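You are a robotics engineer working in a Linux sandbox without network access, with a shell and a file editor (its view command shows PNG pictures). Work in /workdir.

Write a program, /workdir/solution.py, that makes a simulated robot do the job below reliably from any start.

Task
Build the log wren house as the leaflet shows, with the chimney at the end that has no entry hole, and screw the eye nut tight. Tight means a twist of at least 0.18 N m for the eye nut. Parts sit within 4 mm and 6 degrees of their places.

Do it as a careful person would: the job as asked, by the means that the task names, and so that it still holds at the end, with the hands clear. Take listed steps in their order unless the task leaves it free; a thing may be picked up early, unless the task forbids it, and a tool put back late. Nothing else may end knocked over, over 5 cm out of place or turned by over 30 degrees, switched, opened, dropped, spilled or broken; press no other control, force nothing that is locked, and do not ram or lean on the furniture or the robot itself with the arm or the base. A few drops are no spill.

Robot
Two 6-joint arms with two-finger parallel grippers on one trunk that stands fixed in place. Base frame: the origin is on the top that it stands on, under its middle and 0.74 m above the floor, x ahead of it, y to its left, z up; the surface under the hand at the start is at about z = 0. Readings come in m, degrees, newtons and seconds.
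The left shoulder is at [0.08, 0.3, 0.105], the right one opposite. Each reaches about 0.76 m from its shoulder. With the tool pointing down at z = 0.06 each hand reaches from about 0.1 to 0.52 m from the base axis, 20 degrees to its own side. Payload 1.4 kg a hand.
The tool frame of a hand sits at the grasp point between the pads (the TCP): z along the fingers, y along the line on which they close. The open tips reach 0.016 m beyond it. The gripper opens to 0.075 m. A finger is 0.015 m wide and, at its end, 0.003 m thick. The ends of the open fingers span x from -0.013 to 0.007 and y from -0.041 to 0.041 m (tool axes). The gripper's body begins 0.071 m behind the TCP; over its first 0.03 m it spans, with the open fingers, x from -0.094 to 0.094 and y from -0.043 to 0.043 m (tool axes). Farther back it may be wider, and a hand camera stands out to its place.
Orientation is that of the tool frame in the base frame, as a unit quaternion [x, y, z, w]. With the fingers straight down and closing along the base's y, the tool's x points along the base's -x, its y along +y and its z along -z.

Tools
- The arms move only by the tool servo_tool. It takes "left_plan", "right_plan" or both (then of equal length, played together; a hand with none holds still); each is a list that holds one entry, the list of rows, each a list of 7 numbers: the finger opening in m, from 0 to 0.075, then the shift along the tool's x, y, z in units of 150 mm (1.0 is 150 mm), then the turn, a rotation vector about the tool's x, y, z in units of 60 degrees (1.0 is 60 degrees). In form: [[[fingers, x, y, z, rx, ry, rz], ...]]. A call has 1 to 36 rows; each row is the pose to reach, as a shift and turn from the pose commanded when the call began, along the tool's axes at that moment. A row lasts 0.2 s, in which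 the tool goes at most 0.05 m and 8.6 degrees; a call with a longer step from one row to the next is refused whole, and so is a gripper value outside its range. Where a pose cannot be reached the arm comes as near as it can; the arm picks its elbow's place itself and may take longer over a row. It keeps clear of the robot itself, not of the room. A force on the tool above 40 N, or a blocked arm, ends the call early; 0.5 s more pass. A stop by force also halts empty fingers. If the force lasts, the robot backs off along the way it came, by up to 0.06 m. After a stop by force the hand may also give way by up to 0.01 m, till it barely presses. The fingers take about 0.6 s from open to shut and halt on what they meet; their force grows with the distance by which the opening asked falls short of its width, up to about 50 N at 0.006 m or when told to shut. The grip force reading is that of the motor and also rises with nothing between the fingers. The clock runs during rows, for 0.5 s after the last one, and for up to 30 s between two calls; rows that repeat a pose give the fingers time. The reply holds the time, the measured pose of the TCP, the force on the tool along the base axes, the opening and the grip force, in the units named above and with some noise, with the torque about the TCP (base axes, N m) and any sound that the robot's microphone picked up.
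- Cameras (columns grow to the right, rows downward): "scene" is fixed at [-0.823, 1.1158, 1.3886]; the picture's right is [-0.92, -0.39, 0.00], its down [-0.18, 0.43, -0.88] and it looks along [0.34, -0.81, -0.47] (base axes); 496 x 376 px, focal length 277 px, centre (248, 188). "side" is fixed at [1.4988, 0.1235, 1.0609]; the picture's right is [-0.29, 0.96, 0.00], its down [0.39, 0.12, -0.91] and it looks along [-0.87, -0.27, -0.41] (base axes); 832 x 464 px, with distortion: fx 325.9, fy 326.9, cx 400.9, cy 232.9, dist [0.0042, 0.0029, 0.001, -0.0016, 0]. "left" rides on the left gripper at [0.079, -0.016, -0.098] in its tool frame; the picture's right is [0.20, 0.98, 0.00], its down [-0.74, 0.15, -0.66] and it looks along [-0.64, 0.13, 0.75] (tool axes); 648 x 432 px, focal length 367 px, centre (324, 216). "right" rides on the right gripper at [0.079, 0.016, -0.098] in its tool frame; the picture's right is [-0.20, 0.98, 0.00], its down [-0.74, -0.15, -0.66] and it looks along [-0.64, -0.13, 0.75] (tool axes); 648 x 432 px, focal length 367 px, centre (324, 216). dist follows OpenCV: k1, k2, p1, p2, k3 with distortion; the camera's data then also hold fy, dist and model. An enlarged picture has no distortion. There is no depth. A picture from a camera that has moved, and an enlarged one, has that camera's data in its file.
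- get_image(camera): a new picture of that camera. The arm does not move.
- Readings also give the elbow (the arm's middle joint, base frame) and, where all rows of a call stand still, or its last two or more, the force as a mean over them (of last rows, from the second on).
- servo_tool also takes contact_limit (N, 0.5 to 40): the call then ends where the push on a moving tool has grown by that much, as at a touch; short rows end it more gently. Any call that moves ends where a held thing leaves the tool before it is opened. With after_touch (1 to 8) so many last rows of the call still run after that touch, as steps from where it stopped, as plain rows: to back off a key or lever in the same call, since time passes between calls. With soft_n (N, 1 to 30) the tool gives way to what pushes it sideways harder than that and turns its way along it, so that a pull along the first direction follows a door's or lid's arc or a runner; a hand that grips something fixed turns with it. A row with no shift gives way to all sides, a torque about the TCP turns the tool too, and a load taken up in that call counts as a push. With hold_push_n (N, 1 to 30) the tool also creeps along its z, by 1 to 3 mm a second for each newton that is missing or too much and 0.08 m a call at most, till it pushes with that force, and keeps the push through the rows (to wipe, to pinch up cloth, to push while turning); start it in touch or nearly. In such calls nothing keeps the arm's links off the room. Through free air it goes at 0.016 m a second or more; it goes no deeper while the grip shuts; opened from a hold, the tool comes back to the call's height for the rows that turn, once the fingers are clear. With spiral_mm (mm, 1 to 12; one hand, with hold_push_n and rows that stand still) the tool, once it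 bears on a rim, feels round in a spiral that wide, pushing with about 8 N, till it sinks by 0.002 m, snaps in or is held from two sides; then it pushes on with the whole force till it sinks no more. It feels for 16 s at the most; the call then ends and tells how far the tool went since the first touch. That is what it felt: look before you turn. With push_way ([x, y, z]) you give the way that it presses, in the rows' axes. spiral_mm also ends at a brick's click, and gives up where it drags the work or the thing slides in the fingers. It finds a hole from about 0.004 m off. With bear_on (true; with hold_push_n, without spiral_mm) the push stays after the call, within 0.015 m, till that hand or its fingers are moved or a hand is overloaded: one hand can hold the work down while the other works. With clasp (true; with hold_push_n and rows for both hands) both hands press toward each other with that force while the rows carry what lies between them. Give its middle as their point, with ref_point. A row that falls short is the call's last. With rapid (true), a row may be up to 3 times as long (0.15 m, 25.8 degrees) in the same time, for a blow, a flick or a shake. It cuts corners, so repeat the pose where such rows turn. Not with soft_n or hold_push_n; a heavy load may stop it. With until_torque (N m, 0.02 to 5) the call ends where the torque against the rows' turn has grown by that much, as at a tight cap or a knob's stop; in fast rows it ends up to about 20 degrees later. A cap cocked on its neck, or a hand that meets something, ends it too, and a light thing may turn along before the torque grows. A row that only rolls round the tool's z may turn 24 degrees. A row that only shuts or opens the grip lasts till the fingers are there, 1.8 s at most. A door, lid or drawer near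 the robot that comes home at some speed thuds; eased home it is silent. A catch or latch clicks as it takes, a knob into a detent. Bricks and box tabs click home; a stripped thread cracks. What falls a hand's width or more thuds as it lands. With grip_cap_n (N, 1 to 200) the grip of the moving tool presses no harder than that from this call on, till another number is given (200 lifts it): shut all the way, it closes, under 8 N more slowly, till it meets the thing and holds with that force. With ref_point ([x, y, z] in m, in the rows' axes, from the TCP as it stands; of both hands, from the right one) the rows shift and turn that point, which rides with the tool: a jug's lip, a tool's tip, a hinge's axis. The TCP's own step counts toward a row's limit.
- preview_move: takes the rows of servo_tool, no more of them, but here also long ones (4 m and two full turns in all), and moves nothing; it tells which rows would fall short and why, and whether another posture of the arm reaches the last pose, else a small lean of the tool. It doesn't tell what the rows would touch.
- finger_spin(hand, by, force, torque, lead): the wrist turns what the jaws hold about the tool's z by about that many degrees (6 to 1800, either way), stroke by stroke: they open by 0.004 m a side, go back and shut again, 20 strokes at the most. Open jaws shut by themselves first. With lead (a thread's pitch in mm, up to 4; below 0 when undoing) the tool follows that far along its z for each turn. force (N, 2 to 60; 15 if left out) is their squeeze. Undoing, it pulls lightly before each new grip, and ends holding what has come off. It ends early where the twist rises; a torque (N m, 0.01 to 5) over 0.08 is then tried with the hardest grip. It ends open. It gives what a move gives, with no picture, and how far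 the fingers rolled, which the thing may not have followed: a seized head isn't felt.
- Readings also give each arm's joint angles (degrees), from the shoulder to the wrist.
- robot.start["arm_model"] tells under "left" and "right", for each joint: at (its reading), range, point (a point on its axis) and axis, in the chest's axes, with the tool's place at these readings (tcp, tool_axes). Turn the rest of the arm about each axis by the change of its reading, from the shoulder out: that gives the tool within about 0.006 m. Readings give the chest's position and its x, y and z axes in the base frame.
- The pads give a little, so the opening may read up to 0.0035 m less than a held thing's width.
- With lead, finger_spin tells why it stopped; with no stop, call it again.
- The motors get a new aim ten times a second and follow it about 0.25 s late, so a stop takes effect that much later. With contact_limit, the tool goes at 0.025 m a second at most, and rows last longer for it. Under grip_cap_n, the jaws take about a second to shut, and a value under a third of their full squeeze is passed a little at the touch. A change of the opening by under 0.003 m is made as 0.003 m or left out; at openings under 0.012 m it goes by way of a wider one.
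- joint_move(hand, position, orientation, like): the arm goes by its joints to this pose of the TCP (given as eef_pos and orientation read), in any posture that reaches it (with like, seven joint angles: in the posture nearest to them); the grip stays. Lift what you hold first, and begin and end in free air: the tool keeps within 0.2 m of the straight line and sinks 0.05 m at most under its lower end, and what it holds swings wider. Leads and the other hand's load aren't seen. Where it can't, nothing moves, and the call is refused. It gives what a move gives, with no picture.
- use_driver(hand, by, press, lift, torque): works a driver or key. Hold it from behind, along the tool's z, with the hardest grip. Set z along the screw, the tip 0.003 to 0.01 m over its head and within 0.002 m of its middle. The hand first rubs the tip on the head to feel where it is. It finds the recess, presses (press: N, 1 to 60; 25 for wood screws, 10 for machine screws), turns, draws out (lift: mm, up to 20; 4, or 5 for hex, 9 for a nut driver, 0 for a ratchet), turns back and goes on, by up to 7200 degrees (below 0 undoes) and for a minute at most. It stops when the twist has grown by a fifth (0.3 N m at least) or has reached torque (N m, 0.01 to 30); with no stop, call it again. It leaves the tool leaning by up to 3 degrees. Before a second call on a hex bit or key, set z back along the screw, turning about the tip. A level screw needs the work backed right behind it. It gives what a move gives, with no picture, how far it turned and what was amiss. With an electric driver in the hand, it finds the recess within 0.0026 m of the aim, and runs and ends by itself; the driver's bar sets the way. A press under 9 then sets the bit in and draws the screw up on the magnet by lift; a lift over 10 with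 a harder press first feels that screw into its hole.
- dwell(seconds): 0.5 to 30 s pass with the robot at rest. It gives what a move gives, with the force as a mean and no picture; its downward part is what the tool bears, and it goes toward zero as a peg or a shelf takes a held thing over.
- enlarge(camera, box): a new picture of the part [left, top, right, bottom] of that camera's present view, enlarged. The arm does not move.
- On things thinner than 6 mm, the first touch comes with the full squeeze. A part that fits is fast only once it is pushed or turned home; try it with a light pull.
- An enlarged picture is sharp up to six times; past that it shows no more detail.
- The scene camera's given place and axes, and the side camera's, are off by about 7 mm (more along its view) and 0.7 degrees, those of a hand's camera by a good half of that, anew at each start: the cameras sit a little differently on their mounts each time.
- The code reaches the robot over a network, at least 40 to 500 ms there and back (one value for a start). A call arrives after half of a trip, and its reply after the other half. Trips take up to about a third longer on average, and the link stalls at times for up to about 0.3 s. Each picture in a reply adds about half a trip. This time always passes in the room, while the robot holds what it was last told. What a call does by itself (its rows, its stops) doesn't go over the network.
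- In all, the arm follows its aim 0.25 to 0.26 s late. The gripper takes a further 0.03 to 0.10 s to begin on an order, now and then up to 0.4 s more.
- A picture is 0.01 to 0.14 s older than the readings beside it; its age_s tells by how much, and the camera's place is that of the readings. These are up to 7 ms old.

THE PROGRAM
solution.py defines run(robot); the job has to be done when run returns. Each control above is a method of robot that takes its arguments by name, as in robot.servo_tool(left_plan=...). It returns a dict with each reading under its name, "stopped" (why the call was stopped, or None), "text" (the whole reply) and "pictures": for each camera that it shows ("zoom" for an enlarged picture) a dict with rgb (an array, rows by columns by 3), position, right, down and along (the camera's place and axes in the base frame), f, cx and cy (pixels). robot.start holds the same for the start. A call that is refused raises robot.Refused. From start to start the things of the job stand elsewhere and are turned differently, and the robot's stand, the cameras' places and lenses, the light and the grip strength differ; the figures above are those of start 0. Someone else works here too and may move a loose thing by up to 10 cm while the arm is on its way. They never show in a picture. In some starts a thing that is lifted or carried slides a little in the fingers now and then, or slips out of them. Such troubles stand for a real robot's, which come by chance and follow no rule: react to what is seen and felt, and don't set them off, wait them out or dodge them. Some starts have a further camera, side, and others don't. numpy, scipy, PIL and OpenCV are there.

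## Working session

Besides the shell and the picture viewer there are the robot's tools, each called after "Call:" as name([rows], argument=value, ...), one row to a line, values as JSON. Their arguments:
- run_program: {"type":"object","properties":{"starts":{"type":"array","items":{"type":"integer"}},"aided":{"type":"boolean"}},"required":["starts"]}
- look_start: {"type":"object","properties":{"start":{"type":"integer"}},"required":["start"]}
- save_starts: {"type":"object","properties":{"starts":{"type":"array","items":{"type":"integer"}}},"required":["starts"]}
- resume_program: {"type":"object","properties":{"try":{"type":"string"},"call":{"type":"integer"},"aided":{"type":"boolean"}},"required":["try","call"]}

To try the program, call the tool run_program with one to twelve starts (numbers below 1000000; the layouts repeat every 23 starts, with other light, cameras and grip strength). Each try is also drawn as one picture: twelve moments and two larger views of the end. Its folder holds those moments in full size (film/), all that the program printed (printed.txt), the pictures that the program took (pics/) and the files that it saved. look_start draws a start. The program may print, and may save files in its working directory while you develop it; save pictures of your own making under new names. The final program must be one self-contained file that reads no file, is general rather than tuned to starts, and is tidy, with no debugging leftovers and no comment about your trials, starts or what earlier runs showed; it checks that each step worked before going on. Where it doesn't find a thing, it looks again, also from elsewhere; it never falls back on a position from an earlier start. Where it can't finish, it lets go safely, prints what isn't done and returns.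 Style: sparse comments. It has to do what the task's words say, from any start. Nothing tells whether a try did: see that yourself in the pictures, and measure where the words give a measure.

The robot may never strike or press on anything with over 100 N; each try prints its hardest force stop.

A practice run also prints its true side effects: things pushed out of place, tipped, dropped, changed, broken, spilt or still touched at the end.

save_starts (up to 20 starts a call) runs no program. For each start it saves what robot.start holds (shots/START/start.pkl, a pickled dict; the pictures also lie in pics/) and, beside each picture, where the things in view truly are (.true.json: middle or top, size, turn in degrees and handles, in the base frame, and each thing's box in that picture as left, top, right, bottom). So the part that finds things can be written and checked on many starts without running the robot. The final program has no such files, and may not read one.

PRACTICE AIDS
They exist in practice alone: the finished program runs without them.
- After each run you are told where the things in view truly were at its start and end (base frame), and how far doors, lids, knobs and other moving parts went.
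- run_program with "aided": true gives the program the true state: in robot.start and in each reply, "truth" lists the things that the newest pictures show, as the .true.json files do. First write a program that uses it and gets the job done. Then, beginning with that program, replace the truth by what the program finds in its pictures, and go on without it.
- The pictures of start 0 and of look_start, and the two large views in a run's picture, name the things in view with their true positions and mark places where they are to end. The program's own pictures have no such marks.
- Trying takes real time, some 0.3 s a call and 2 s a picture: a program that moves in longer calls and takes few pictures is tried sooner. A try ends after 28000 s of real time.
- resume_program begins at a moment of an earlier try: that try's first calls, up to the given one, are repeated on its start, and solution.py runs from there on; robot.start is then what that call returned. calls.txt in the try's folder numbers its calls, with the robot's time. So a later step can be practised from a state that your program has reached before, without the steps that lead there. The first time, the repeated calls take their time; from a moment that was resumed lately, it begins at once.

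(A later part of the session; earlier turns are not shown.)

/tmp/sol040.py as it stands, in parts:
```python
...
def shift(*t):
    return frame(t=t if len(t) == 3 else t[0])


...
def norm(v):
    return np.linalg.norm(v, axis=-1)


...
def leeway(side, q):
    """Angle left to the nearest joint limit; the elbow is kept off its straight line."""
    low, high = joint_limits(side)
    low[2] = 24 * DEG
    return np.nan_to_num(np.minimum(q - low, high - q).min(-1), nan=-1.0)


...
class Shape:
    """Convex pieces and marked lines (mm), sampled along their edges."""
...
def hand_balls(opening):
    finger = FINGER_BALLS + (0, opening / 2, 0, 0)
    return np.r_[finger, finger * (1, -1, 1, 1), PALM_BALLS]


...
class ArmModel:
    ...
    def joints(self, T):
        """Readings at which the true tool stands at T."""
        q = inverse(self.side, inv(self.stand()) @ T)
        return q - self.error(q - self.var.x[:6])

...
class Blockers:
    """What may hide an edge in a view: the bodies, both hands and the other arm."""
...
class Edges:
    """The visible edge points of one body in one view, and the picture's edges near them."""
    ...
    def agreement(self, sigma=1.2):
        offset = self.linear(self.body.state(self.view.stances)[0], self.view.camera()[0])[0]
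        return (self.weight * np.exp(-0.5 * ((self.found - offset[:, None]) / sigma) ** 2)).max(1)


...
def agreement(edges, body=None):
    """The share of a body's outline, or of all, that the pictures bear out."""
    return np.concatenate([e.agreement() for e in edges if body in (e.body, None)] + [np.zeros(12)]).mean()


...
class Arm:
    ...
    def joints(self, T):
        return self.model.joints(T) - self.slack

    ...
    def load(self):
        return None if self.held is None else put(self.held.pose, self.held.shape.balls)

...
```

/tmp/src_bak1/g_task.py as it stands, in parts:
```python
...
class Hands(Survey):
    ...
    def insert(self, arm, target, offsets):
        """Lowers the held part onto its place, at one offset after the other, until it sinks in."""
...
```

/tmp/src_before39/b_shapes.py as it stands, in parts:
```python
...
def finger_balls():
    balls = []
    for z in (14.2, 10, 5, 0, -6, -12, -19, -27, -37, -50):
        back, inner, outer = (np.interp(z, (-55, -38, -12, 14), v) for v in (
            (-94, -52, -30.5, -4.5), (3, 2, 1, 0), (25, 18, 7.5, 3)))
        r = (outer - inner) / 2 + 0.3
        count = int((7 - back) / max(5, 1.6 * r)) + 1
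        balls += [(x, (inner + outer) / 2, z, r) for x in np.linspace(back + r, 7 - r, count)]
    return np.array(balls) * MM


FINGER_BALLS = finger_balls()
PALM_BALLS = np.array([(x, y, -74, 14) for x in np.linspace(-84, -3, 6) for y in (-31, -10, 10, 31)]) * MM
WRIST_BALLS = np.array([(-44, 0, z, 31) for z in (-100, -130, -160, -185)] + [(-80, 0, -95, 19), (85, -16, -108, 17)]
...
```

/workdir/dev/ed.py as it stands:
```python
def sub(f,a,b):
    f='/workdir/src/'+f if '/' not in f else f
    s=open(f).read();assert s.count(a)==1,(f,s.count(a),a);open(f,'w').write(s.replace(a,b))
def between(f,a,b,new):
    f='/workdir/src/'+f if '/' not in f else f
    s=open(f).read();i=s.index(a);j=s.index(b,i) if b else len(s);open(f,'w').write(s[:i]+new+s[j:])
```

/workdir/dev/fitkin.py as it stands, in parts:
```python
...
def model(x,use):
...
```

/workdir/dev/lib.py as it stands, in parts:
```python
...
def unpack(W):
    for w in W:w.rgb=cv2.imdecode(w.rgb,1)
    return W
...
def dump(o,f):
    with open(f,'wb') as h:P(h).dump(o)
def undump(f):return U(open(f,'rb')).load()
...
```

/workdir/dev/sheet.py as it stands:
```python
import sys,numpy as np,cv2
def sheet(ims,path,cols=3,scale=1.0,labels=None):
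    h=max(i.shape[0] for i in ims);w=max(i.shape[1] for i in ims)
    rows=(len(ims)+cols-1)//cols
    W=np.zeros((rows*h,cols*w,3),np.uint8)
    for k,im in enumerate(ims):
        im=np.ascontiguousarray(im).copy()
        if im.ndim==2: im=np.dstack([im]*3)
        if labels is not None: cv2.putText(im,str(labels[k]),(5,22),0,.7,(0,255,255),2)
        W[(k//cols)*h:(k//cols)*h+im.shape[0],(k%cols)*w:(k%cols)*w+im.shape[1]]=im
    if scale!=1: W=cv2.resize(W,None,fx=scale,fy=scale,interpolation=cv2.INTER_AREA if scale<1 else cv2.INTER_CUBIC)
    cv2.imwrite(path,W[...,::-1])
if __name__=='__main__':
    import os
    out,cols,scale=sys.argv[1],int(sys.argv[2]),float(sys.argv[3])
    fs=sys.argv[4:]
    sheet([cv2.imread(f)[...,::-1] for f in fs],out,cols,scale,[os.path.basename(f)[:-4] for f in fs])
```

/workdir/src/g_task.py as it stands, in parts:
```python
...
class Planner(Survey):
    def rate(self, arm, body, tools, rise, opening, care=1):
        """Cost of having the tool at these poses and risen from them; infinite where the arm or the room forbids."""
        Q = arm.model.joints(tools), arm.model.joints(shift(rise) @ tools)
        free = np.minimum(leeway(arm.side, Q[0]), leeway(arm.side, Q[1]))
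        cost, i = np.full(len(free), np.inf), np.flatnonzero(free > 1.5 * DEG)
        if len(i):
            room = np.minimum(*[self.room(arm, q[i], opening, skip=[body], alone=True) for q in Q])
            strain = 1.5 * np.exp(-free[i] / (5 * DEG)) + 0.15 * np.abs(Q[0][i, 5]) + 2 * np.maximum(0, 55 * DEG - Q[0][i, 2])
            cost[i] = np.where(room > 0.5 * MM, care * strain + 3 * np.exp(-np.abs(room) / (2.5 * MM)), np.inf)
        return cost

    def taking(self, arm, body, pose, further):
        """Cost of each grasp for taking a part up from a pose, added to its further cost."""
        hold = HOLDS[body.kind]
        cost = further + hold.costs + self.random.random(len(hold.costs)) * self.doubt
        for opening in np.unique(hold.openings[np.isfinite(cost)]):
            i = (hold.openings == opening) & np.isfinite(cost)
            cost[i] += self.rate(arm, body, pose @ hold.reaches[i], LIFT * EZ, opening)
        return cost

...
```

```bash
cd /workdir && cat src/c_vision.py
```

```text
# ---------------------------------------------------------------- poses as unknowns

class Var:
    """Unknown numbers with a Gaussian prior."""

    def __init__(self, sigma, mean=None):
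        self.info = np.diag(np.array(sigma, float) ** -2)
        self.mean = np.zeros(len(sigma)) if mean is None else np.array(mean, float)
        self.x, self.covariance = self.mean.copy(), np.linalg.inv(self.info)

    def commit(self):
        self.mean, self.info = self.x.copy(), np.linalg.inv(self.covariance)


def nudge(x):
    return frame(rot(x[3:]), x[:3])


def turned(T, shape, angles):
    """The pose T of a shape, turned about its middle."""
    return T @ shift(shape.middle) @ turn(angles) @ shift(-shape.middle)


class ArmModel:
    """How the true hand and its camera differ from the readings: joint zeros, sag, foot and mount."""
    UNITS = np.r_[[DEG] * 12, [MM] * 3, [DEG] * 3, [MM] * 3, [DEG] * 3]
    USUAL = np.r_[0, 0.5, 0, 1, 0, 0, 0, 0.9, 0.7, 2.9, 3.7, 0, 7, 0, -1, 0, -1, 0, np.zeros(6)]
    SPREAD = np.r_[0.8, 0.7, 0.5, 2, 1.7, 3.5, 0.01, 0.4, 0.4, 0.8, 0.8, 0.01, 12, 8, 2, 0.3, 0.5, 0.01,
                   4, 4, 4, 0.3, 0.3, 0.3]

    def __init__(self, side):
        self.side, self.foot = side, shift(0.06, 0.3 * side, 0)
        right, along = unit([0.2030 * side, 0.9792, 0]), unit([-0.6430, 0.1333 * side, 0.7542])
        self.camera = frame(np.c_[right, np.cross(along, right), along], (0.0786, -0.0163 * side, -0.098))
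        self.var = Var(self.SPREAD * self.UNITS, self.USUAL * self.UNITS)
        # With the fingers down, the grasp point is read to within a few millimetres.
        for x, y in ((0.25, 0.1), (0.42, 0.1), (0.25, 0.4), (0.42, 0.4)):
            T = frame(DOWN, (x, y * side, 0.06))
            J = Stance(self, inverse(side, T), 0).state()[1][self.var]
            J = (J[:3] + np.cross(J[3:].T, T[:3, 3]).T) / (np.array([[4], [7], [2.5]]) * MM)
            self.var.info += J.T @ J

    def bend(self, q):
        """Each joint's lever under the hand's weight, and its error."""
        T, points, axes = forward(self.side, q)
        lever = -cross(axes, put(T, (-0.03, 0, -0.09))[..., None, :] - points)[..., 2]
        return lever, np.array([0, 0, 0, 0.1, 0.09, 0]) * DEG * np.tanh(lever / 0.013)

    def stand(self):
        return self.foot @ nudge(self.var.x[12:18]) @ inv(self.foot)

    def error(self, q):
        lever, play = self.bend(q)
        return self.var.x[:6] + self.var.x[6:12] * lever + play

    def chain(self, q, error=None):
        B = self.stand()
        T, points, axes = forward(self.side, q + (self.error(q) if error is None else error))
        return B @ T, put(B, points), axes @ B[:3, :3].T

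    def joints(self, T):
        """Readings at which the true tool stands at T."""
        q = inverse(self.side, inv(self.stand()) @ T)
        return q - self.error(q - self.var.x[:6])

    def eye(self):
        return self.camera @ nudge(self.var.x[18:])


class Stance:
    """One arm at rest at given readings."""

    def __init__(self, model, q, opening, slack=0.1):
        self.model, self.q, self.opening = model, q, opening
        self.slack = Var(np.array([1, 0.7, 0.7, 1, 1, 1]) * slack * DEG)
        self.lever, self.play = model.bend(q)

    def chain(self):
        x = self.model.var.x
        return self.model.chain(self.q, x[:6] + x[6:12] * self.lever + self.play + self.slack.x)

    def state(self):
        T, points, axes = self.chain()
        J = np.r_[cross(points, axes).T, axes.T]
        return T, {self.model.var: np.c_[J, J * self.lever, twists(self.model.foot), np.zeros((6, 6))], self.slack: J}

    def camera(self):
        T, links = self.state()
        T = T @ self.model.eye()
        links[self.model.var][:, 18:] = twists(T)
        return T, links


class Body:
    """A part; its pose is given in the base frame, or in the tool frame of the arm that holds it."""

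    def __init__(self, kind, pose, holder=None, askew=False):
        self.kind, self.shape, self.holder, self.askew, self.aim = kind, SHAPES[kind], holder, askew, None
        self.set(pose)

    def set(self, pose, shift_mm=0.01, turn_deg=0.01):
        self.origin = pose.copy()
        self.var = Var(np.r_[np.ones(3) * shift_mm * MM, np.ones(3) * turn_deg * DEG])

    def loosen(self, shift_mm, turn_deg):
        self.set(self.pose, shift_mm, turn_deg)

    def slide(self, shift_mm):
        """Lets it shift and turn on the table; one that is askew may also rise and tilt."""
        turn_deg = shift_mm * MM / self.shape.radius / DEG
        wobble = dict(nut=2, plain=0.7, entry=0.7, roof=0.5).get(self.kind, 0.3)
        rise, tilt = (0.7 * shift_mm, turn_deg) if self.askew else (0.3, wobble)
        self.loosen([shift_mm, shift_mm, rise], [tilt, tilt, turn_deg])
        R = block_diag(self.origin[:3, :3], self.origin[:3, :3])
        self.var.info = R.T @ self.var.info @ R

    def follow(self, seen):
        """From now on expects it where the last fit has shifted and turned it on the level, if it was seen."""
        R = block_diag(self.origin[:3, :3], self.origin[:3, :3])
        if seen:
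            self.var.mean = R.T @ (R @ self.var.x * (1, 1, 0, 0, 0, 1))
        else:
            self.var.x = self.var.mean.copy()

    def pinch(self, shift_mm, turn_deg):
        """Lets it slide and turn between the pads of a hand."""
        self.loosen([shift_mm, 0.8, shift_mm], [0.6, turn_deg, 1.0])
        R = block_diag(self.origin[:3, :3], self.origin[:3, :3])
        self.var.info = R.T @ self.var.info @ R

    @property
    def pose(self):
        return self.origin @ nudge(self.var.x)

    def distance_to(self, pose):
        """How far its corners would go, at the most."""
        return norm(put(pose, self.shape.corners) - put(self.pose, self.shape.corners)).max()

    def state(self, stances):
        T, links = (np.eye(4), {}) if self.holder is None else stances[self.holder].state()
        T = T @ self.pose
        return T, {**links, self.var: twists(T)}


class Finger(Body):
    def __init__(self, holder, sign):
        super().__init__("finger1" if sign > 0 else "finger2", np.eye(4), holder)
        self.sign = sign

    def state(self, stances):
        T, links = stances[self.holder].state()
        return T @ shift(0, self.sign * stances[self.holder].opening / 2, 0), links


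# ---------------------------------------------------------------- fitting edges

class View:
    """A hand camera's picture, with the stances of both arms."""

    def __init__(self, picture, side, stances):
        picture = picture or dict(rgb=None, f=366.9, cx=324, cy=216)
        self.rgb, self.side, self.stances = picture["rgb"], side, stances
        self.f, self.centre = picture["f"], np.array([picture["cx"], picture["cy"]]) - 0.5
        self.size = np.array((648, 432) if self.rgb is None else self.rgb.shape[1::-1])

    def camera(self):
        return self.stances[self.side].camera()

    def project(self, C, points):
        local = (points - C[:3, 3]) @ C[:3, :3]
        depth = np.where(local[..., 2:] > 0.01, local[..., 2:], np.nan)
        return np.nan_to_num(local[..., :2] / depth * self.f + self.centre, nan=-1e4), local

    def within(self, uv, margin=2):
        return ((uv > margin) & (uv < self.size - 1 - margin)).all(-1)

    def sample(self, uv):
        return cv2.remap(self.rgb, uv.astype(np.float32), None, cv2.INTER_LINEAR, borderMode=cv2.BORDER_REPLICATE)


def tones(rgb):
    """Colours in which a step of brightness and one of hue count about alike."""
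    return np.log(rgb + 12) @ np.array([[0.3, 2.5, 0], [0.55, -2.5, 1.2], [0.15, 0, -1.2]], np.float32)


def pierces(planes, points, eye, grow):
    """Which of the sight lines from the points to the eye pass through a convex piece."""
    a = points @ planes[:, :3].T + planes[:, 3] - grow
    b = planes[:, :3] @ eye + planes[:, 3] - grow
    t = a / np.where(np.abs(a - b) < 1e-12, 1e-12, a - b)
    enter = np.where(a > 0, np.where(b > 0, 2.0, t), 0.0).max(1)
    leave = np.where((a <= 0) & (b > 0), t, 1.0).min(1)
    return enter < leave


class Blockers:
    """What may hide an edge in a view: the bodies, both hands and the other arm."""

    def __init__(self, view, bodies):
        self.eye = view.camera()[0][:3, 3]
        solids = [(b.shape, b.state(view.stances)[0], -0.15 * MM) for b in bodies]
        balls = [(0.06, 0.3 * side, z, 0.05) for side in (1, -1) for z in (0.04, 0.11)]
        for side, stance in view.stances.items():
            T, points, axes = stance.chain()
            solids.append((SHAPES["palm"], T, 0.0))
            if not any(isinstance(b, Finger) for b in bodies):
                solids += [(f.shape, f.state(view.stances)[0], 1.2 * MM) for f in (Finger(side, 1), Finger(side, -1))]
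            balls += list(np.column_stack(arm_balls(side, T, points, axes))[-4 if side == view.side else 0:])
        self.centres, self.radii = np.array(balls)[:, :3], np.array(balls)[:, 3]
        solids.append((SHAPES["stand"], np.eye(4), 0.0))
        self.solids = [(shape, inv(T), grow) for shape, T, grow in solids]

    def hide(self, points):
        ray = points - self.eye
        to_ball = self.centres - self.eye
        t = np.clip(ray @ to_ball.T / (ray * ray).sum(1, keepdims=True), 0, 1)
        out = (norm(t[..., None] * ray[:, None] - to_ball) < self.radii + 3 * MM).any(1)
        for shape, Ti, grow in self.solids:
            p, e = put(Ti, points), put(Ti, self.eye)
            near = np.flatnonzero(pierces(shape.bounds, p, e, max(grow, 0)) & ~out)
            for planes in shape.planes:
                if len(near):
                    hit = pierces(planes, p[near], e, grow)
                    out[near[hit]] = True
                    near = near[~hit]
        return out


class Edges:
    """The visible edge points of one body in one view, and the picture's edges near them."""

    def __init__(self, view, body, blockers, reach, limit=400):
        self.view, self.body = view, body
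        shape, T, C = body.shape, body.state(view.stances)[0], view.camera()[0]
        sight = unit(put(inv(T), C[:3, 3]) - shape.points)
        i = np.flatnonzero(shape.outlined(sight))
        world = put(T, shape.points[i])
        uv, local = view.project(C, world)
        ok = view.within(uv, 4)
        if ok.any():
            ok[ok] = ~blockers.hide(world[ok])
        i, uv, local = i[ok], uv[ok], local[ok]
        d = shape.along[i] @ (C[:3, :3].T @ T[:3, :3]).T
        tangent = d[:, :2] - local[:, :2] * d[:, 2:] / local[:, 2:]
        pixels = norm(tangent) * shape.length[i] * view.f / local[:, 2]
        share = np.minimum(pixels / max(4.0, pixels.sum() / limit), 1) * (norm(tangent) > 0.15)
        ok = np.diff(np.floor(np.r_[0, np.cumsum(share)] + 1e-6)) > 0
        self.index, self.uv, self.tangent = i[ok], uv[ok], unit(tangent[ok])
        self.points, self.count = shape.points[self.index], int(ok.sum())
        self.normal = self.tangent[:, ::-1] * (1, -1)
        if self.count:
            self.scale = view.f / np.median(local[ok, 2])
            self.reach = int(np.clip(reach * self.scale, 3, 60))
            self.search()

    def search(self):
        steps = np.arange(-self.reach - 4, self.reach + 5)
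        grid = self.uv[:, None] + steps[None, :, None] * self.normal[:, None]
        rgb = np.mean([self.view.sample(grid + k * self.tangent[:, None]) for k in (-2, -1, 0, 1, 2)], axis=0)
        colour = tones(rgb)
        slope = (colour[:, 2:] - colour[:, :-2]) / 2
        size = norm(slope)
        sharp = norm(slope[:, 3:-3] - 0.35 * (slope[:, 6:] + slope[:, :-6]))
        left, mid, right = size[:, 2:-4], size[:, 3:-3], size[:, 4:-2]
        peak = (mid >= left) & (mid > right) & self.view.within(grid[:, 4:-4], 1)
        strength = np.where(peak, np.minimum(sharp, mid), 0)
        best = np.argsort(-strength, axis=1)[:, :5]
        place = steps[4:-4] + 0.5 * (left - right) / np.minimum(left - 2 * mid + right, -1e-9)
        self.found = np.take_along_axis(place, best, 1)
        strength = np.take_along_axis(strength, best, 1)
        self.weight = strength ** 2 / (strength ** 2 + 0.03 ** 2)
        self.weight *= np.sqrt(strength / np.maximum(strength[:, :1], 1e-6))

    def linear(self, T, C):
        """Each point's present offset along its normal (pixels) and its gradient by the body's twist."""
        world = put(T, self.points)
        uv, local = self.view.project(C, world)
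        g = np.c_[self.normal, -(self.normal * local[:, :2]).sum(1) / local[:, 2]] * self.view.f / local[:, 2:]
        g = g @ C[:3, :3].T
        return ((uv - self.uv) * self.normal).sum(1), np.c_[g, cross(world, g)]

    def match(self, offset, sigma):
        miss = self.found - offset[:, None]
        w = self.weight * np.exp(-0.5 * (miss / sigma) ** 2)
        total = w.sum(1)
        return (w * miss).sum(1) / np.maximum(total, 1e-9), total / (total + 0.15)

    def agreement(self, sigma=1.2):
        offset = self.linear(self.body.state(self.view.stances)[0], self.view.camera()[0])[0]
        return (self.weight * np.exp(-0.5 * ((self.found - offset[:, None]) / sigma) ** 2)).max(1)


def linearise(edges, columns, size):
    cameras, out = {}, []
    for e in edges:
        if e.view not in cameras:
            cameras[e.view] = e.view.camera()
        C, moves_camera = cameras[e.view]
        T, moves_body = e.body.state(e.view.stances)
        A = np.zeros((6, size))
        for links, sign in ((moves_body, 1), (moves_camera, -1)):
            for var, J in links.items():
                if var in columns:
                    A[:, columns[var]] += sign * J
        out.append((e, *e.linear(T, C), A))
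    return out


def fit(views, bodies, free, others=(), reaches=(3.0, 1.2)):
    """Moves the free unknowns until the bodies' edges lie on those of the pictures."""
    ends = np.cumsum([len(v.x) for v in free])
    columns = {v: slice(end - len(v.x), end) for v, end in zip(free, ends)}
    prior, mean = block_diag(*[v.info for v in free]), np.concatenate([v.mean for v in free])
    edges = []
    for reach in reaches:
        edges = []
        for view in views:
            blockers = Blockers(view, [*bodies, *others])
            edges += [e for e in (Edges(view, b, blockers, reach * MM) for b in bodies) if e.count > 3]
        for part in (0.5, 0.4, 0.3, 0.22, 0.15, 0.1, 0.07, 0.0):
            x = np.concatenate([v.x for v in free])
            H, g = prior.copy(), prior @ (mean - x)
            for e, offset, J, A in linearise(edges, columns, ends[-1]):
                sigma = max(0.8, 0.2 * MM * e.scale, part * e.reach)
                miss, w = e.match(offset, sigma)
                w = w / (2 * max(1.0, 0.5 * sigma)) ** 2
                used = np.flatnonzero(A.any(0))
                A = A[:, used]
                H[np.ix_(used, used)] += A.T @ ((J.T * w) @ J) @ A
                g[used] += A.T @ (J.T @ (w * miss))
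            step = np.linalg.solve(H, g)
            for v in free:
                v.x = v.x + step[columns[v]]
    covariance = np.linalg.inv(H)
    for v in free:
        v.covariance = covariance[columns[v], columns[v]]
    return edges


def agreement(edges, body=None):
    """The share of a body's outline, or of all, that the pictures bear out."""
    return np.concatenate([e.agreement() for e in edges if body in (e.body, None)] + [np.zeros(12)]).mean()


def support(edges, body):
    """Like the agreement, but the short edges of a long part count as much as the long ones."""
    own = [e for e in edges if e.body is body]
    if not own:
        return 0.0
    agreed = np.concatenate([e.agreement() for e in own])
    lengthwise = np.concatenate([np.abs(body.shape.along[e.index] @ body.shape.long) > 0.7 for e in own])
    return math.sqrt(np.prod([agreed[group].sum() / (group.sum() + 5) for group in (lengthwise, ~lengthwise)]))


def slipped(views, body, others, reach):
    """The other pose along the body's length at which its short edges show best."""
    steps, scores = np.linspace(-reach, reach, 81), 0.0
    for view in views:
        e, T = Edges(view, body, Blockers(view, [body, *others]), reach), body.state(view.stances)[0]
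        if e.count:
            offset, J = e.linear(T, view.camera()[0])
            miss = e.found - (offset + steps[:, None] * (J[:, :3] @ T[:3, :3] @ body.shape.long))[..., None]
            scores += (e.weight * np.exp(-0.5 * (miss / max(1.5, MM * e.scale)) ** 2)).max(2).sum(1)
    return body.pose @ shift(steps[np.argmax(scores * (np.abs(steps) > 4 * MM))] * body.shape.long)
```

```bash
cd /workdir/dev && cat > t63.py <<'E'
from lib import *
rows=[]
for d in sorted(glob.glob('/workdir/runs/039*'))[int(sys.argv[1])::2]:
    run=d.split('/')[-1]
    for k in sorted(int(os.path.basename(f)[3:-4]) for f in glob.glob(d+'/fit*.pkl')):
        W,loose,marks,bodies=undump(f'{d}/fit{k}.pkl')
        if len(marks)<3 or marks[0].kind!='cleats' or len(W)!=2:continue
        unpack(W);built=marks[2:]
        bl=[Blockers(v,bodies) for v in W]
        for j,b in list(enumerate(built))[-5:]:
            E=[Edges(v,b,x,1.2*MM) for v,x in zip(W,bl)]
            E=[e for e in E if e.count>3]
            rows.append((run,k,len(built),j,b.kind,sum(e.count for e in E),agreement(E,b),max([e.agreement().sum()/(e.count+12) for e in E]+[0])))
pickle.dump(rows,open(f'/tmp/t63_{sys.argv[1]}.pkl','wb'))
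E
(python t63.py 0 & python t63.py 1; wait); python - <<'E'
import pickle,numpy as np
R=sum((pickle.load(open(f'/tmp/t63_{i}.pkl','rb')) for i in (0,1)),[])
for kind in('log','plain','entry','roof','ridge','chimney'):
  for n in (50,100,200):
    a=np.array([r[6] for r in R if r[4]==kind and r[5]>n])
    if len(a):print(kind,n,len(a),np.percentile(a,[0,1,5,25,50]).round(2))
for r in R:
    if r[5]>80 and r[6]<0.3:print(r)
E
```

```text
log 50 1761 [0.47 0.57 0.64 0.7  0.73]
log 100 1382 [0.48 0.6  0.64 0.7  0.73]
log 200 566 [0.58 0.62 0.66 0.7  0.73]
plain 50 95 [0.32 0.34 0.6  0.73 0.78]
plain 100 74 [0.32 0.33 0.6  0.75 0.8 ]
plain 200 23 [0.32 0.33 0.34 0.74 0.81]
entry 50 38 [0.64 0.65 0.68 0.73 0.75]
entry 100 26 [0.72 0.72 0.73 0.74 0.79]
entry 200 13 [0.73 0.73 0.73 0.74 0.8 ]
roof 50 100 [0.39 0.43 0.46 0.64 0.72]
roof 100 67 [0.54 0.57 0.63 0.71 0.74]
roof 200 41 [0.6  0.61 0.64 0.73 0.74]
ridge 50 53 [0.53 0.54 0.57 0.69 0.74]
ridge 100 50 [0.53 0.54 0.57 0.69 0.74]
ridge 200 29 [0.67 0.68 0.7  0.72 0.75]
chimney 50 21 [0.54 0.54 0.55 0.6  0.63]
chimney 100 8 [0.6  0.6  0.6  0.63 0.65]
```

```bash
cd /workdir/dev && cat > t64.py <<'E'
from lib import *
for op in (0.075,0.037):
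    B=np.r_[hand_balls(op),WRIST_BALLS]
    P=SHAPES['finger1'].points+(0,op/2,0)
    d=(norm(P[:,None]-B[:,:3])-B[:,3]).min(1)
    for z in range(14,-66,-8):
        m=(P[:,2]*1e3<=z+.5)&(P[:,2]*1e3>z-7.5);i=np.flatnonzero(m)[d[m].argmax()];print(op,z,(d[i]*1e3).round(1),P[i]*1e3)
    P=Shape([box((-94,5),86,(-86,-71))]).points;d=(norm(P[:,None]-B[:,:3])-B[:,3]).min(1);print('palm',d.max()*1e3,P[d.argmax()]*1e3,len(B))
print(FINGER_BALLS*1e3)
E
python t64.py; cd ..; python - <<'E'
import cv2,glob
a=cv2.imread(glob.glob('/workdir/runs/042_start115/pics/799_left.png')[0]);b=cv2.imread('/workdir/runs/040_start115/pics/759_zoom.png');c=cv2.imread('/workdir/runs/040_start115/pics/711_zoom.png');d=cv2.imread('/workdir/runs/040_start115/pics/763_zoom.png')
import numpy as np
r=lambda x:cv2.resize(x,(648,432))
cv2.imwrite('/workdir/v/a.png',np.vstack([np.hstack([r(a),r(b)]),np.hstack([r(c),r(d)])]))
E
```

```text
0.075 14 1.5 [ 6.33 37.44  7.4 ]
0.075 6 2.0 [-14.56  37.63   3.58]
0.075 -2 2.2 [-20.04  37.92  -1.98]
0.075 -10 1.9 [  6.41  38.61 -15.35]
0.075 -18 2.6 [  6.44  39.01 -23.23]
0.075 -26 3.4 [  6.48  39.51 -33.08]
0.075 -34 4.6 [  6.51  56.75 -40.77]
0.075 -42 4.7 [  6.52  40.1  -44.46]
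0.075 -50 16.4 [-94.    62.5  -57.38]
0.075 -58 17.7 [-94.    62.5  -61.07]
palm 5.214059956188335 [-93.01  43.   -86.  ] 145
0.037 14 1.5 [ 6.33 18.44  7.4 ]
0.037 6 2.0 [-14.56  18.63   3.58]
0.037 -2 2.2 [-20.04  18.92  -1.98]
0.037 -10 1.9 [  6.41  19.61 -15.35]
0.037 -18 2.6 [  6.44  20.01 -23.23]
0.037 -26 3.4 [  6.48  20.51 -33.08]
0.037 -34 4.6 [  6.51  37.75 -40.77]
0.037 -42 4.7 [  6.52  21.1  -44.46]
0.037 -50 11.0 [-93.08  43.36 -54.25]
0.037 -58 7.8 [-94.    43.5  -59.23]
palm 5.214059956188335 [-93.01  43.   -86.  ] 145
[[ -2.7    1.5   14.2    1.8 ]
 [  1.25   1.5   14.2    1.8 ]
 [  5.2    1.5   14.2    1.8 ]
 [ -6.43   1.92  10.     2.07]
 [ -2.64   1.92  10.     2.07]
 [  1.14   1.92  10.     2.07]
 [  4.93   1.92  10.     2.07]
 [-11.09   2.45   5.     2.41]
 [ -7.17   2.45   5.     2.41]
 [ -3.25   2.45   5.     2.41]
 [  0.67   2.45   5.     2.41]
 [  4.59   2.45   5.     2.41]
 [-15.76   2.98   0.     2.74]
 [-11.75   2.98   0.     2.74]
 [ -7.75   2.98   0.     2.74]
 [ -3.75   2.98   0.     2.74]
 [  0.25   2.98   0.     2.74]
 [  4.26   2.98   0.     2.74]
 [-21.35   3.62  -6.     3.15]
 [-17.15   3.62  -6.     3.15]
 [-12.95   3.62  -6.     3.15]
 [ -8.75   3.62  -6.     3.15]
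 [ -4.55   3.62  -6.     3.15]
 [ -0.35   3.62  -6.     3.15]
 [  3.85   3.62  -6.     3.15]
 [-26.95   4.25 -12.     3.55]
 [-21.88   4.25 -12.     3.55]
 [-16.82   4.25 -12.     3.55]
 [-11.75   4.25 -12.     3.55]
 [ -6.68   4.25 -12.     3.55]
 [ -1.62   4.25 -12.     3.55]
 [  3.45   4.25 -12.     3.55]
 [-31.46   5.8  -19.     4.83]
 [-24.73   5.8  -19.     4.83]
 [-18.01   5.8  -19.     4.83]
 [-11.28   5.8  -19.     4.83]
 [ -4.55   5.8  -19.     4.83]
 [  2.17   5.8  -19.     4.83]
 [-36.61   7.57 -27.     6.29]
 [-27.28   7.57 -27.     6.29]
 [-17.95   7.57 -27.     6.29]
 [ -8.62   7.57 -27.     6.29]
 [  0.71   7.57 -27.     6.29]
 [-43.06   9.78 -37.     8.12]
 [-32.57   9.78 -37.     8.12]
 [-22.09   9.78 -37.     8.12]
 [-11.6    9.78 -37.     8.12]
 [ -1.12   9.78 -37.     8.12]
 [-71.23  12.82 -50.    10.42]
 [-57.67  12.82 -50.    10.42]
 [-44.1   12.82 -50.    10.42]
 [-30.54  12.82 -50.    10.42]
 [-16.98  12.82 -50.    10.42]
 [ -3.42  12.82 -50.    10.42]]
```

View /workdir/v/a.png

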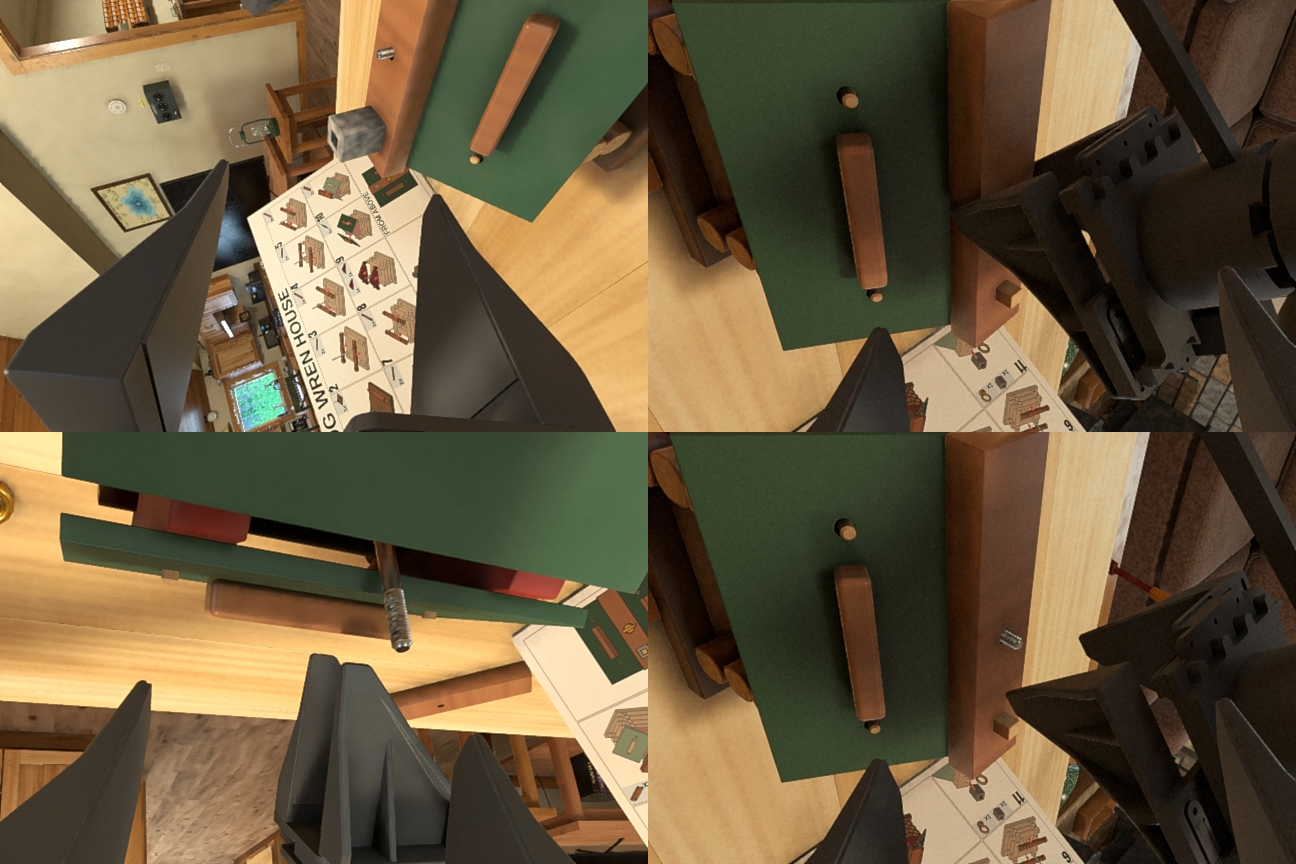

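```bash
cd /workdir && cp -r src /tmp/src_before44 && cat dev/ed.py && python - <<'E'
import sys;sys.path.insert(0,'dev')
from ed import sub,between
sub('src/b_shapes.py','''    return np.array(balls) * MM
''','''    return np.array(balls + [(x, 13, -59, 14) for x in np.linspace(-87, -5, 6)]) * MM
''')
sub('src/b_shapes.py','(x, y, -74, 14) for x in np.linspace(-84, -3, 6)','(x, y, -76, 16) for x in np.linspace(-85, -3, 6)')
between('src/g_task.py','    def rate(self','    def taking(self','''    def rate(self, arm, body, tools, rise, opening, care=1):
        """Cost of having the tool at these poses and rising from them; infinite where the arm or the room forbids."""
        low, high = arm.model.joints(tools), arm.model.joints(shift(rise) @ tools)
        free = np.minimum(leeway(arm.side, low), leeway(arm.side, high))
        room = np.where(free > 1.5 * DEG, np.inf, 0)
        for t in (0, 1, 0.5, 0.25, 0.75):
            i = room > 0.5 * MM
            if i.any():
                Q = low[i] + t * (high - low)[i]
                room[i] = np.minimum(room[i], self.room(arm, Q, opening, skip=[body], alone=True))
        strain = 1.5 * np.exp(-free / (5 * DEG)) + 0.15 * np.abs(low[:, 5]) + 2 * np.maximum(0, 55 * DEG - low[:, 2])
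        return np.where(room > 0.5 * MM, care * strain + 3 * np.exp(-np.abs(room) / (2.5 * MM)), np.inf)

''')
E
sed -n '/def rate/,/def taking/p' src/g_task.py; cat dev/t60.py dev/t49.py dev/t50.py
```

```text
def sub(f,a,b):
    f='/workdir/src/'+f if '/' not in f else f
    s=open(f).read();assert s.count(a)==1,(f,s.count(a),a);open(f,'w').write(s.replace(a,b))
def between(f,a,b,new):
    f='/workdir/src/'+f if '/' not in f else f
    s=open(f).read();i=s.index(a);j=s.index(b,i) if b else len(s);open(f,'w').write(s[:i]+new+s[j:])
    def rate(self, arm, body, tools, rise, opening, care=1):
        """Cost of having the tool at these poses and rising from them; infinite where the arm or the room forbids."""
        low, high = arm.model.joints(tools), arm.model.joints(shift(rise) @ tools)
        free = np.minimum(leeway(arm.side, low), leeway(arm.side, high))
        room = np.where(free > 1.5 * DEG, np.inf, 0)
        for t in (0, 1, 0.5, 0.25, 0.75):
            i = room > 0.5 * MM
            if i.any():
                Q = low[i] + t * (high - low)[i]
                room[i] = np.minimum(room[i], self.room(arm, Q, opening, skip=[body], alone=True))
        strain = 1.5 * np.exp(-free / (5 * DEG)) + 0.15 * np.abs(low[:, 5]) + 2 * np.maximum(0, 55 * DEG - low[:, 2])
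        return np.where(room > 0.5 * MM, care * strain + 3 * np.exp(-np.abs(room) / (2.5 * MM)), np.inf)

    def taking(self, arm, body, pose, further):
from lib import *
from fake import Fake
import lib
kind=sys.argv[1];rest=RESTS[kind][int(sys.argv[2])];upto=dict(roof=14,ridge=16,chimney=17,nut=18,plain=12,entry=12,log=7)[kind]
for n in map(int,sys.argv[3:]):
    job=undump(f'/tmp/scene{n}.pkl');job.robot=Fake();costs=[];job.clearings=[];t0=time.time()
    lib.note=lambda what,*a:costs.append(a[1]) if a[0]=='cost' else None
    while len(job.built)<upto:
        k,aim=job.vacancies(len(job.built))[0];b=next(b for b in job.loose() if b.kind==k);b.set(aim());job.accept(b,aim)
    body=next(b for b in job.loose() if b.kind==kind);rng=np.random.default_rng(n)
    for b in job.loose():
        if b.kind==kind and b is not body:job.bodies.remove(b)
    for spot in job.spots(body,300,(rest[0]*rng.choice([1,-1]),rest[1]))[::37][:5]:
        body.set(spot);line=[];job.doubt=0
        aims=[aim for k,aim in job.vacancies(upto) if k==kind]
        for _ in range(5):
            try:
                b,arm,k,meeting,goal=job.plan([body],aims)
            except NoWay:
                line.append('X');job.doubt+=1;continue
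            line.append(f'{costs[-1]:.0f}'+('R' if meeting else '')+('' if callable(goal) else 'd'))
            if callable(goal):break
            body.set(goal)
        print(n,spot[:2,3],'%.0f'%(yaw_of(spot)/DEG),' '.join(line),f'({time.time()-t0:.0f}s)',flush=True)
from lib import *
from fake import Fake
import lib
for n in map(int,sys.argv[1:]):
  for seed in range(int(os.environ.get('N',1))):
    job=undump(f'/tmp/scene{n}.pkl');job.robot=Fake();costs=[];job.clearings=[2,4,6,9,12];job.random=np.random.default_rng(seed);t0=time.time()
    rng=np.random.default_rng(seed)
    if seed:
        for b in job.loose():b.set(shift(*rng.normal(size=2)*.002,0)@b.pose@flat(0,0,rng.normal()*.02*(b.kind!='nut')))
    lib.note=lambda what,*a:costs.append(a[1]) if a[0]=='cost' else None
    line=[]
    def move(body,arm,k,meeting,goal):
        line.append((body.kind[:2] if not callable(goal) or meeting else '')+f'{costs[-1]:.0f}'+('R' if meeting else '')+('' if callable(goal) else 'd'))
        if callable(goal):body.set(goal());job.accept(body,goal)
        else:body.set(goal)
    job.move=move
    try:
        while len(job.built)<19 and len(line)<30:job.advance()
    except Setback as e:line.append('X '+str(e))
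    print(n,seed,' '.join(line),f'({time.time()-t0:.0f}s)',flush=True)
from mech import *
for n in map(int,sys.argv[1:]):
    job=undump(f'/tmp/scene{n}.pkl');job.clearings=[2,4,6,9,12];job.random=np.random.default_rng(int(os.environ.get('SEED',1)));F=Fake();fakeify(job,F);t0=time.process_time()
    STATE.update(log=open(f'/tmp/dry{n}.txt','w'),calls=0)
    try:job.work();job.finish()
    except Exception as e:print(n,'EXC',traceback.format_exc()[-600:])
    print(n,len(job.built),job.tight,'setbacks',job.setbacks,'calls',STATE['calls'],'clock',round(F.t),'cpu',round(time.process_time()-t0),[l.strip()[:70] for l in open(f'/tmp/dry{n}.txt') if 'SETBACK' in l][:5],flush=True)
```

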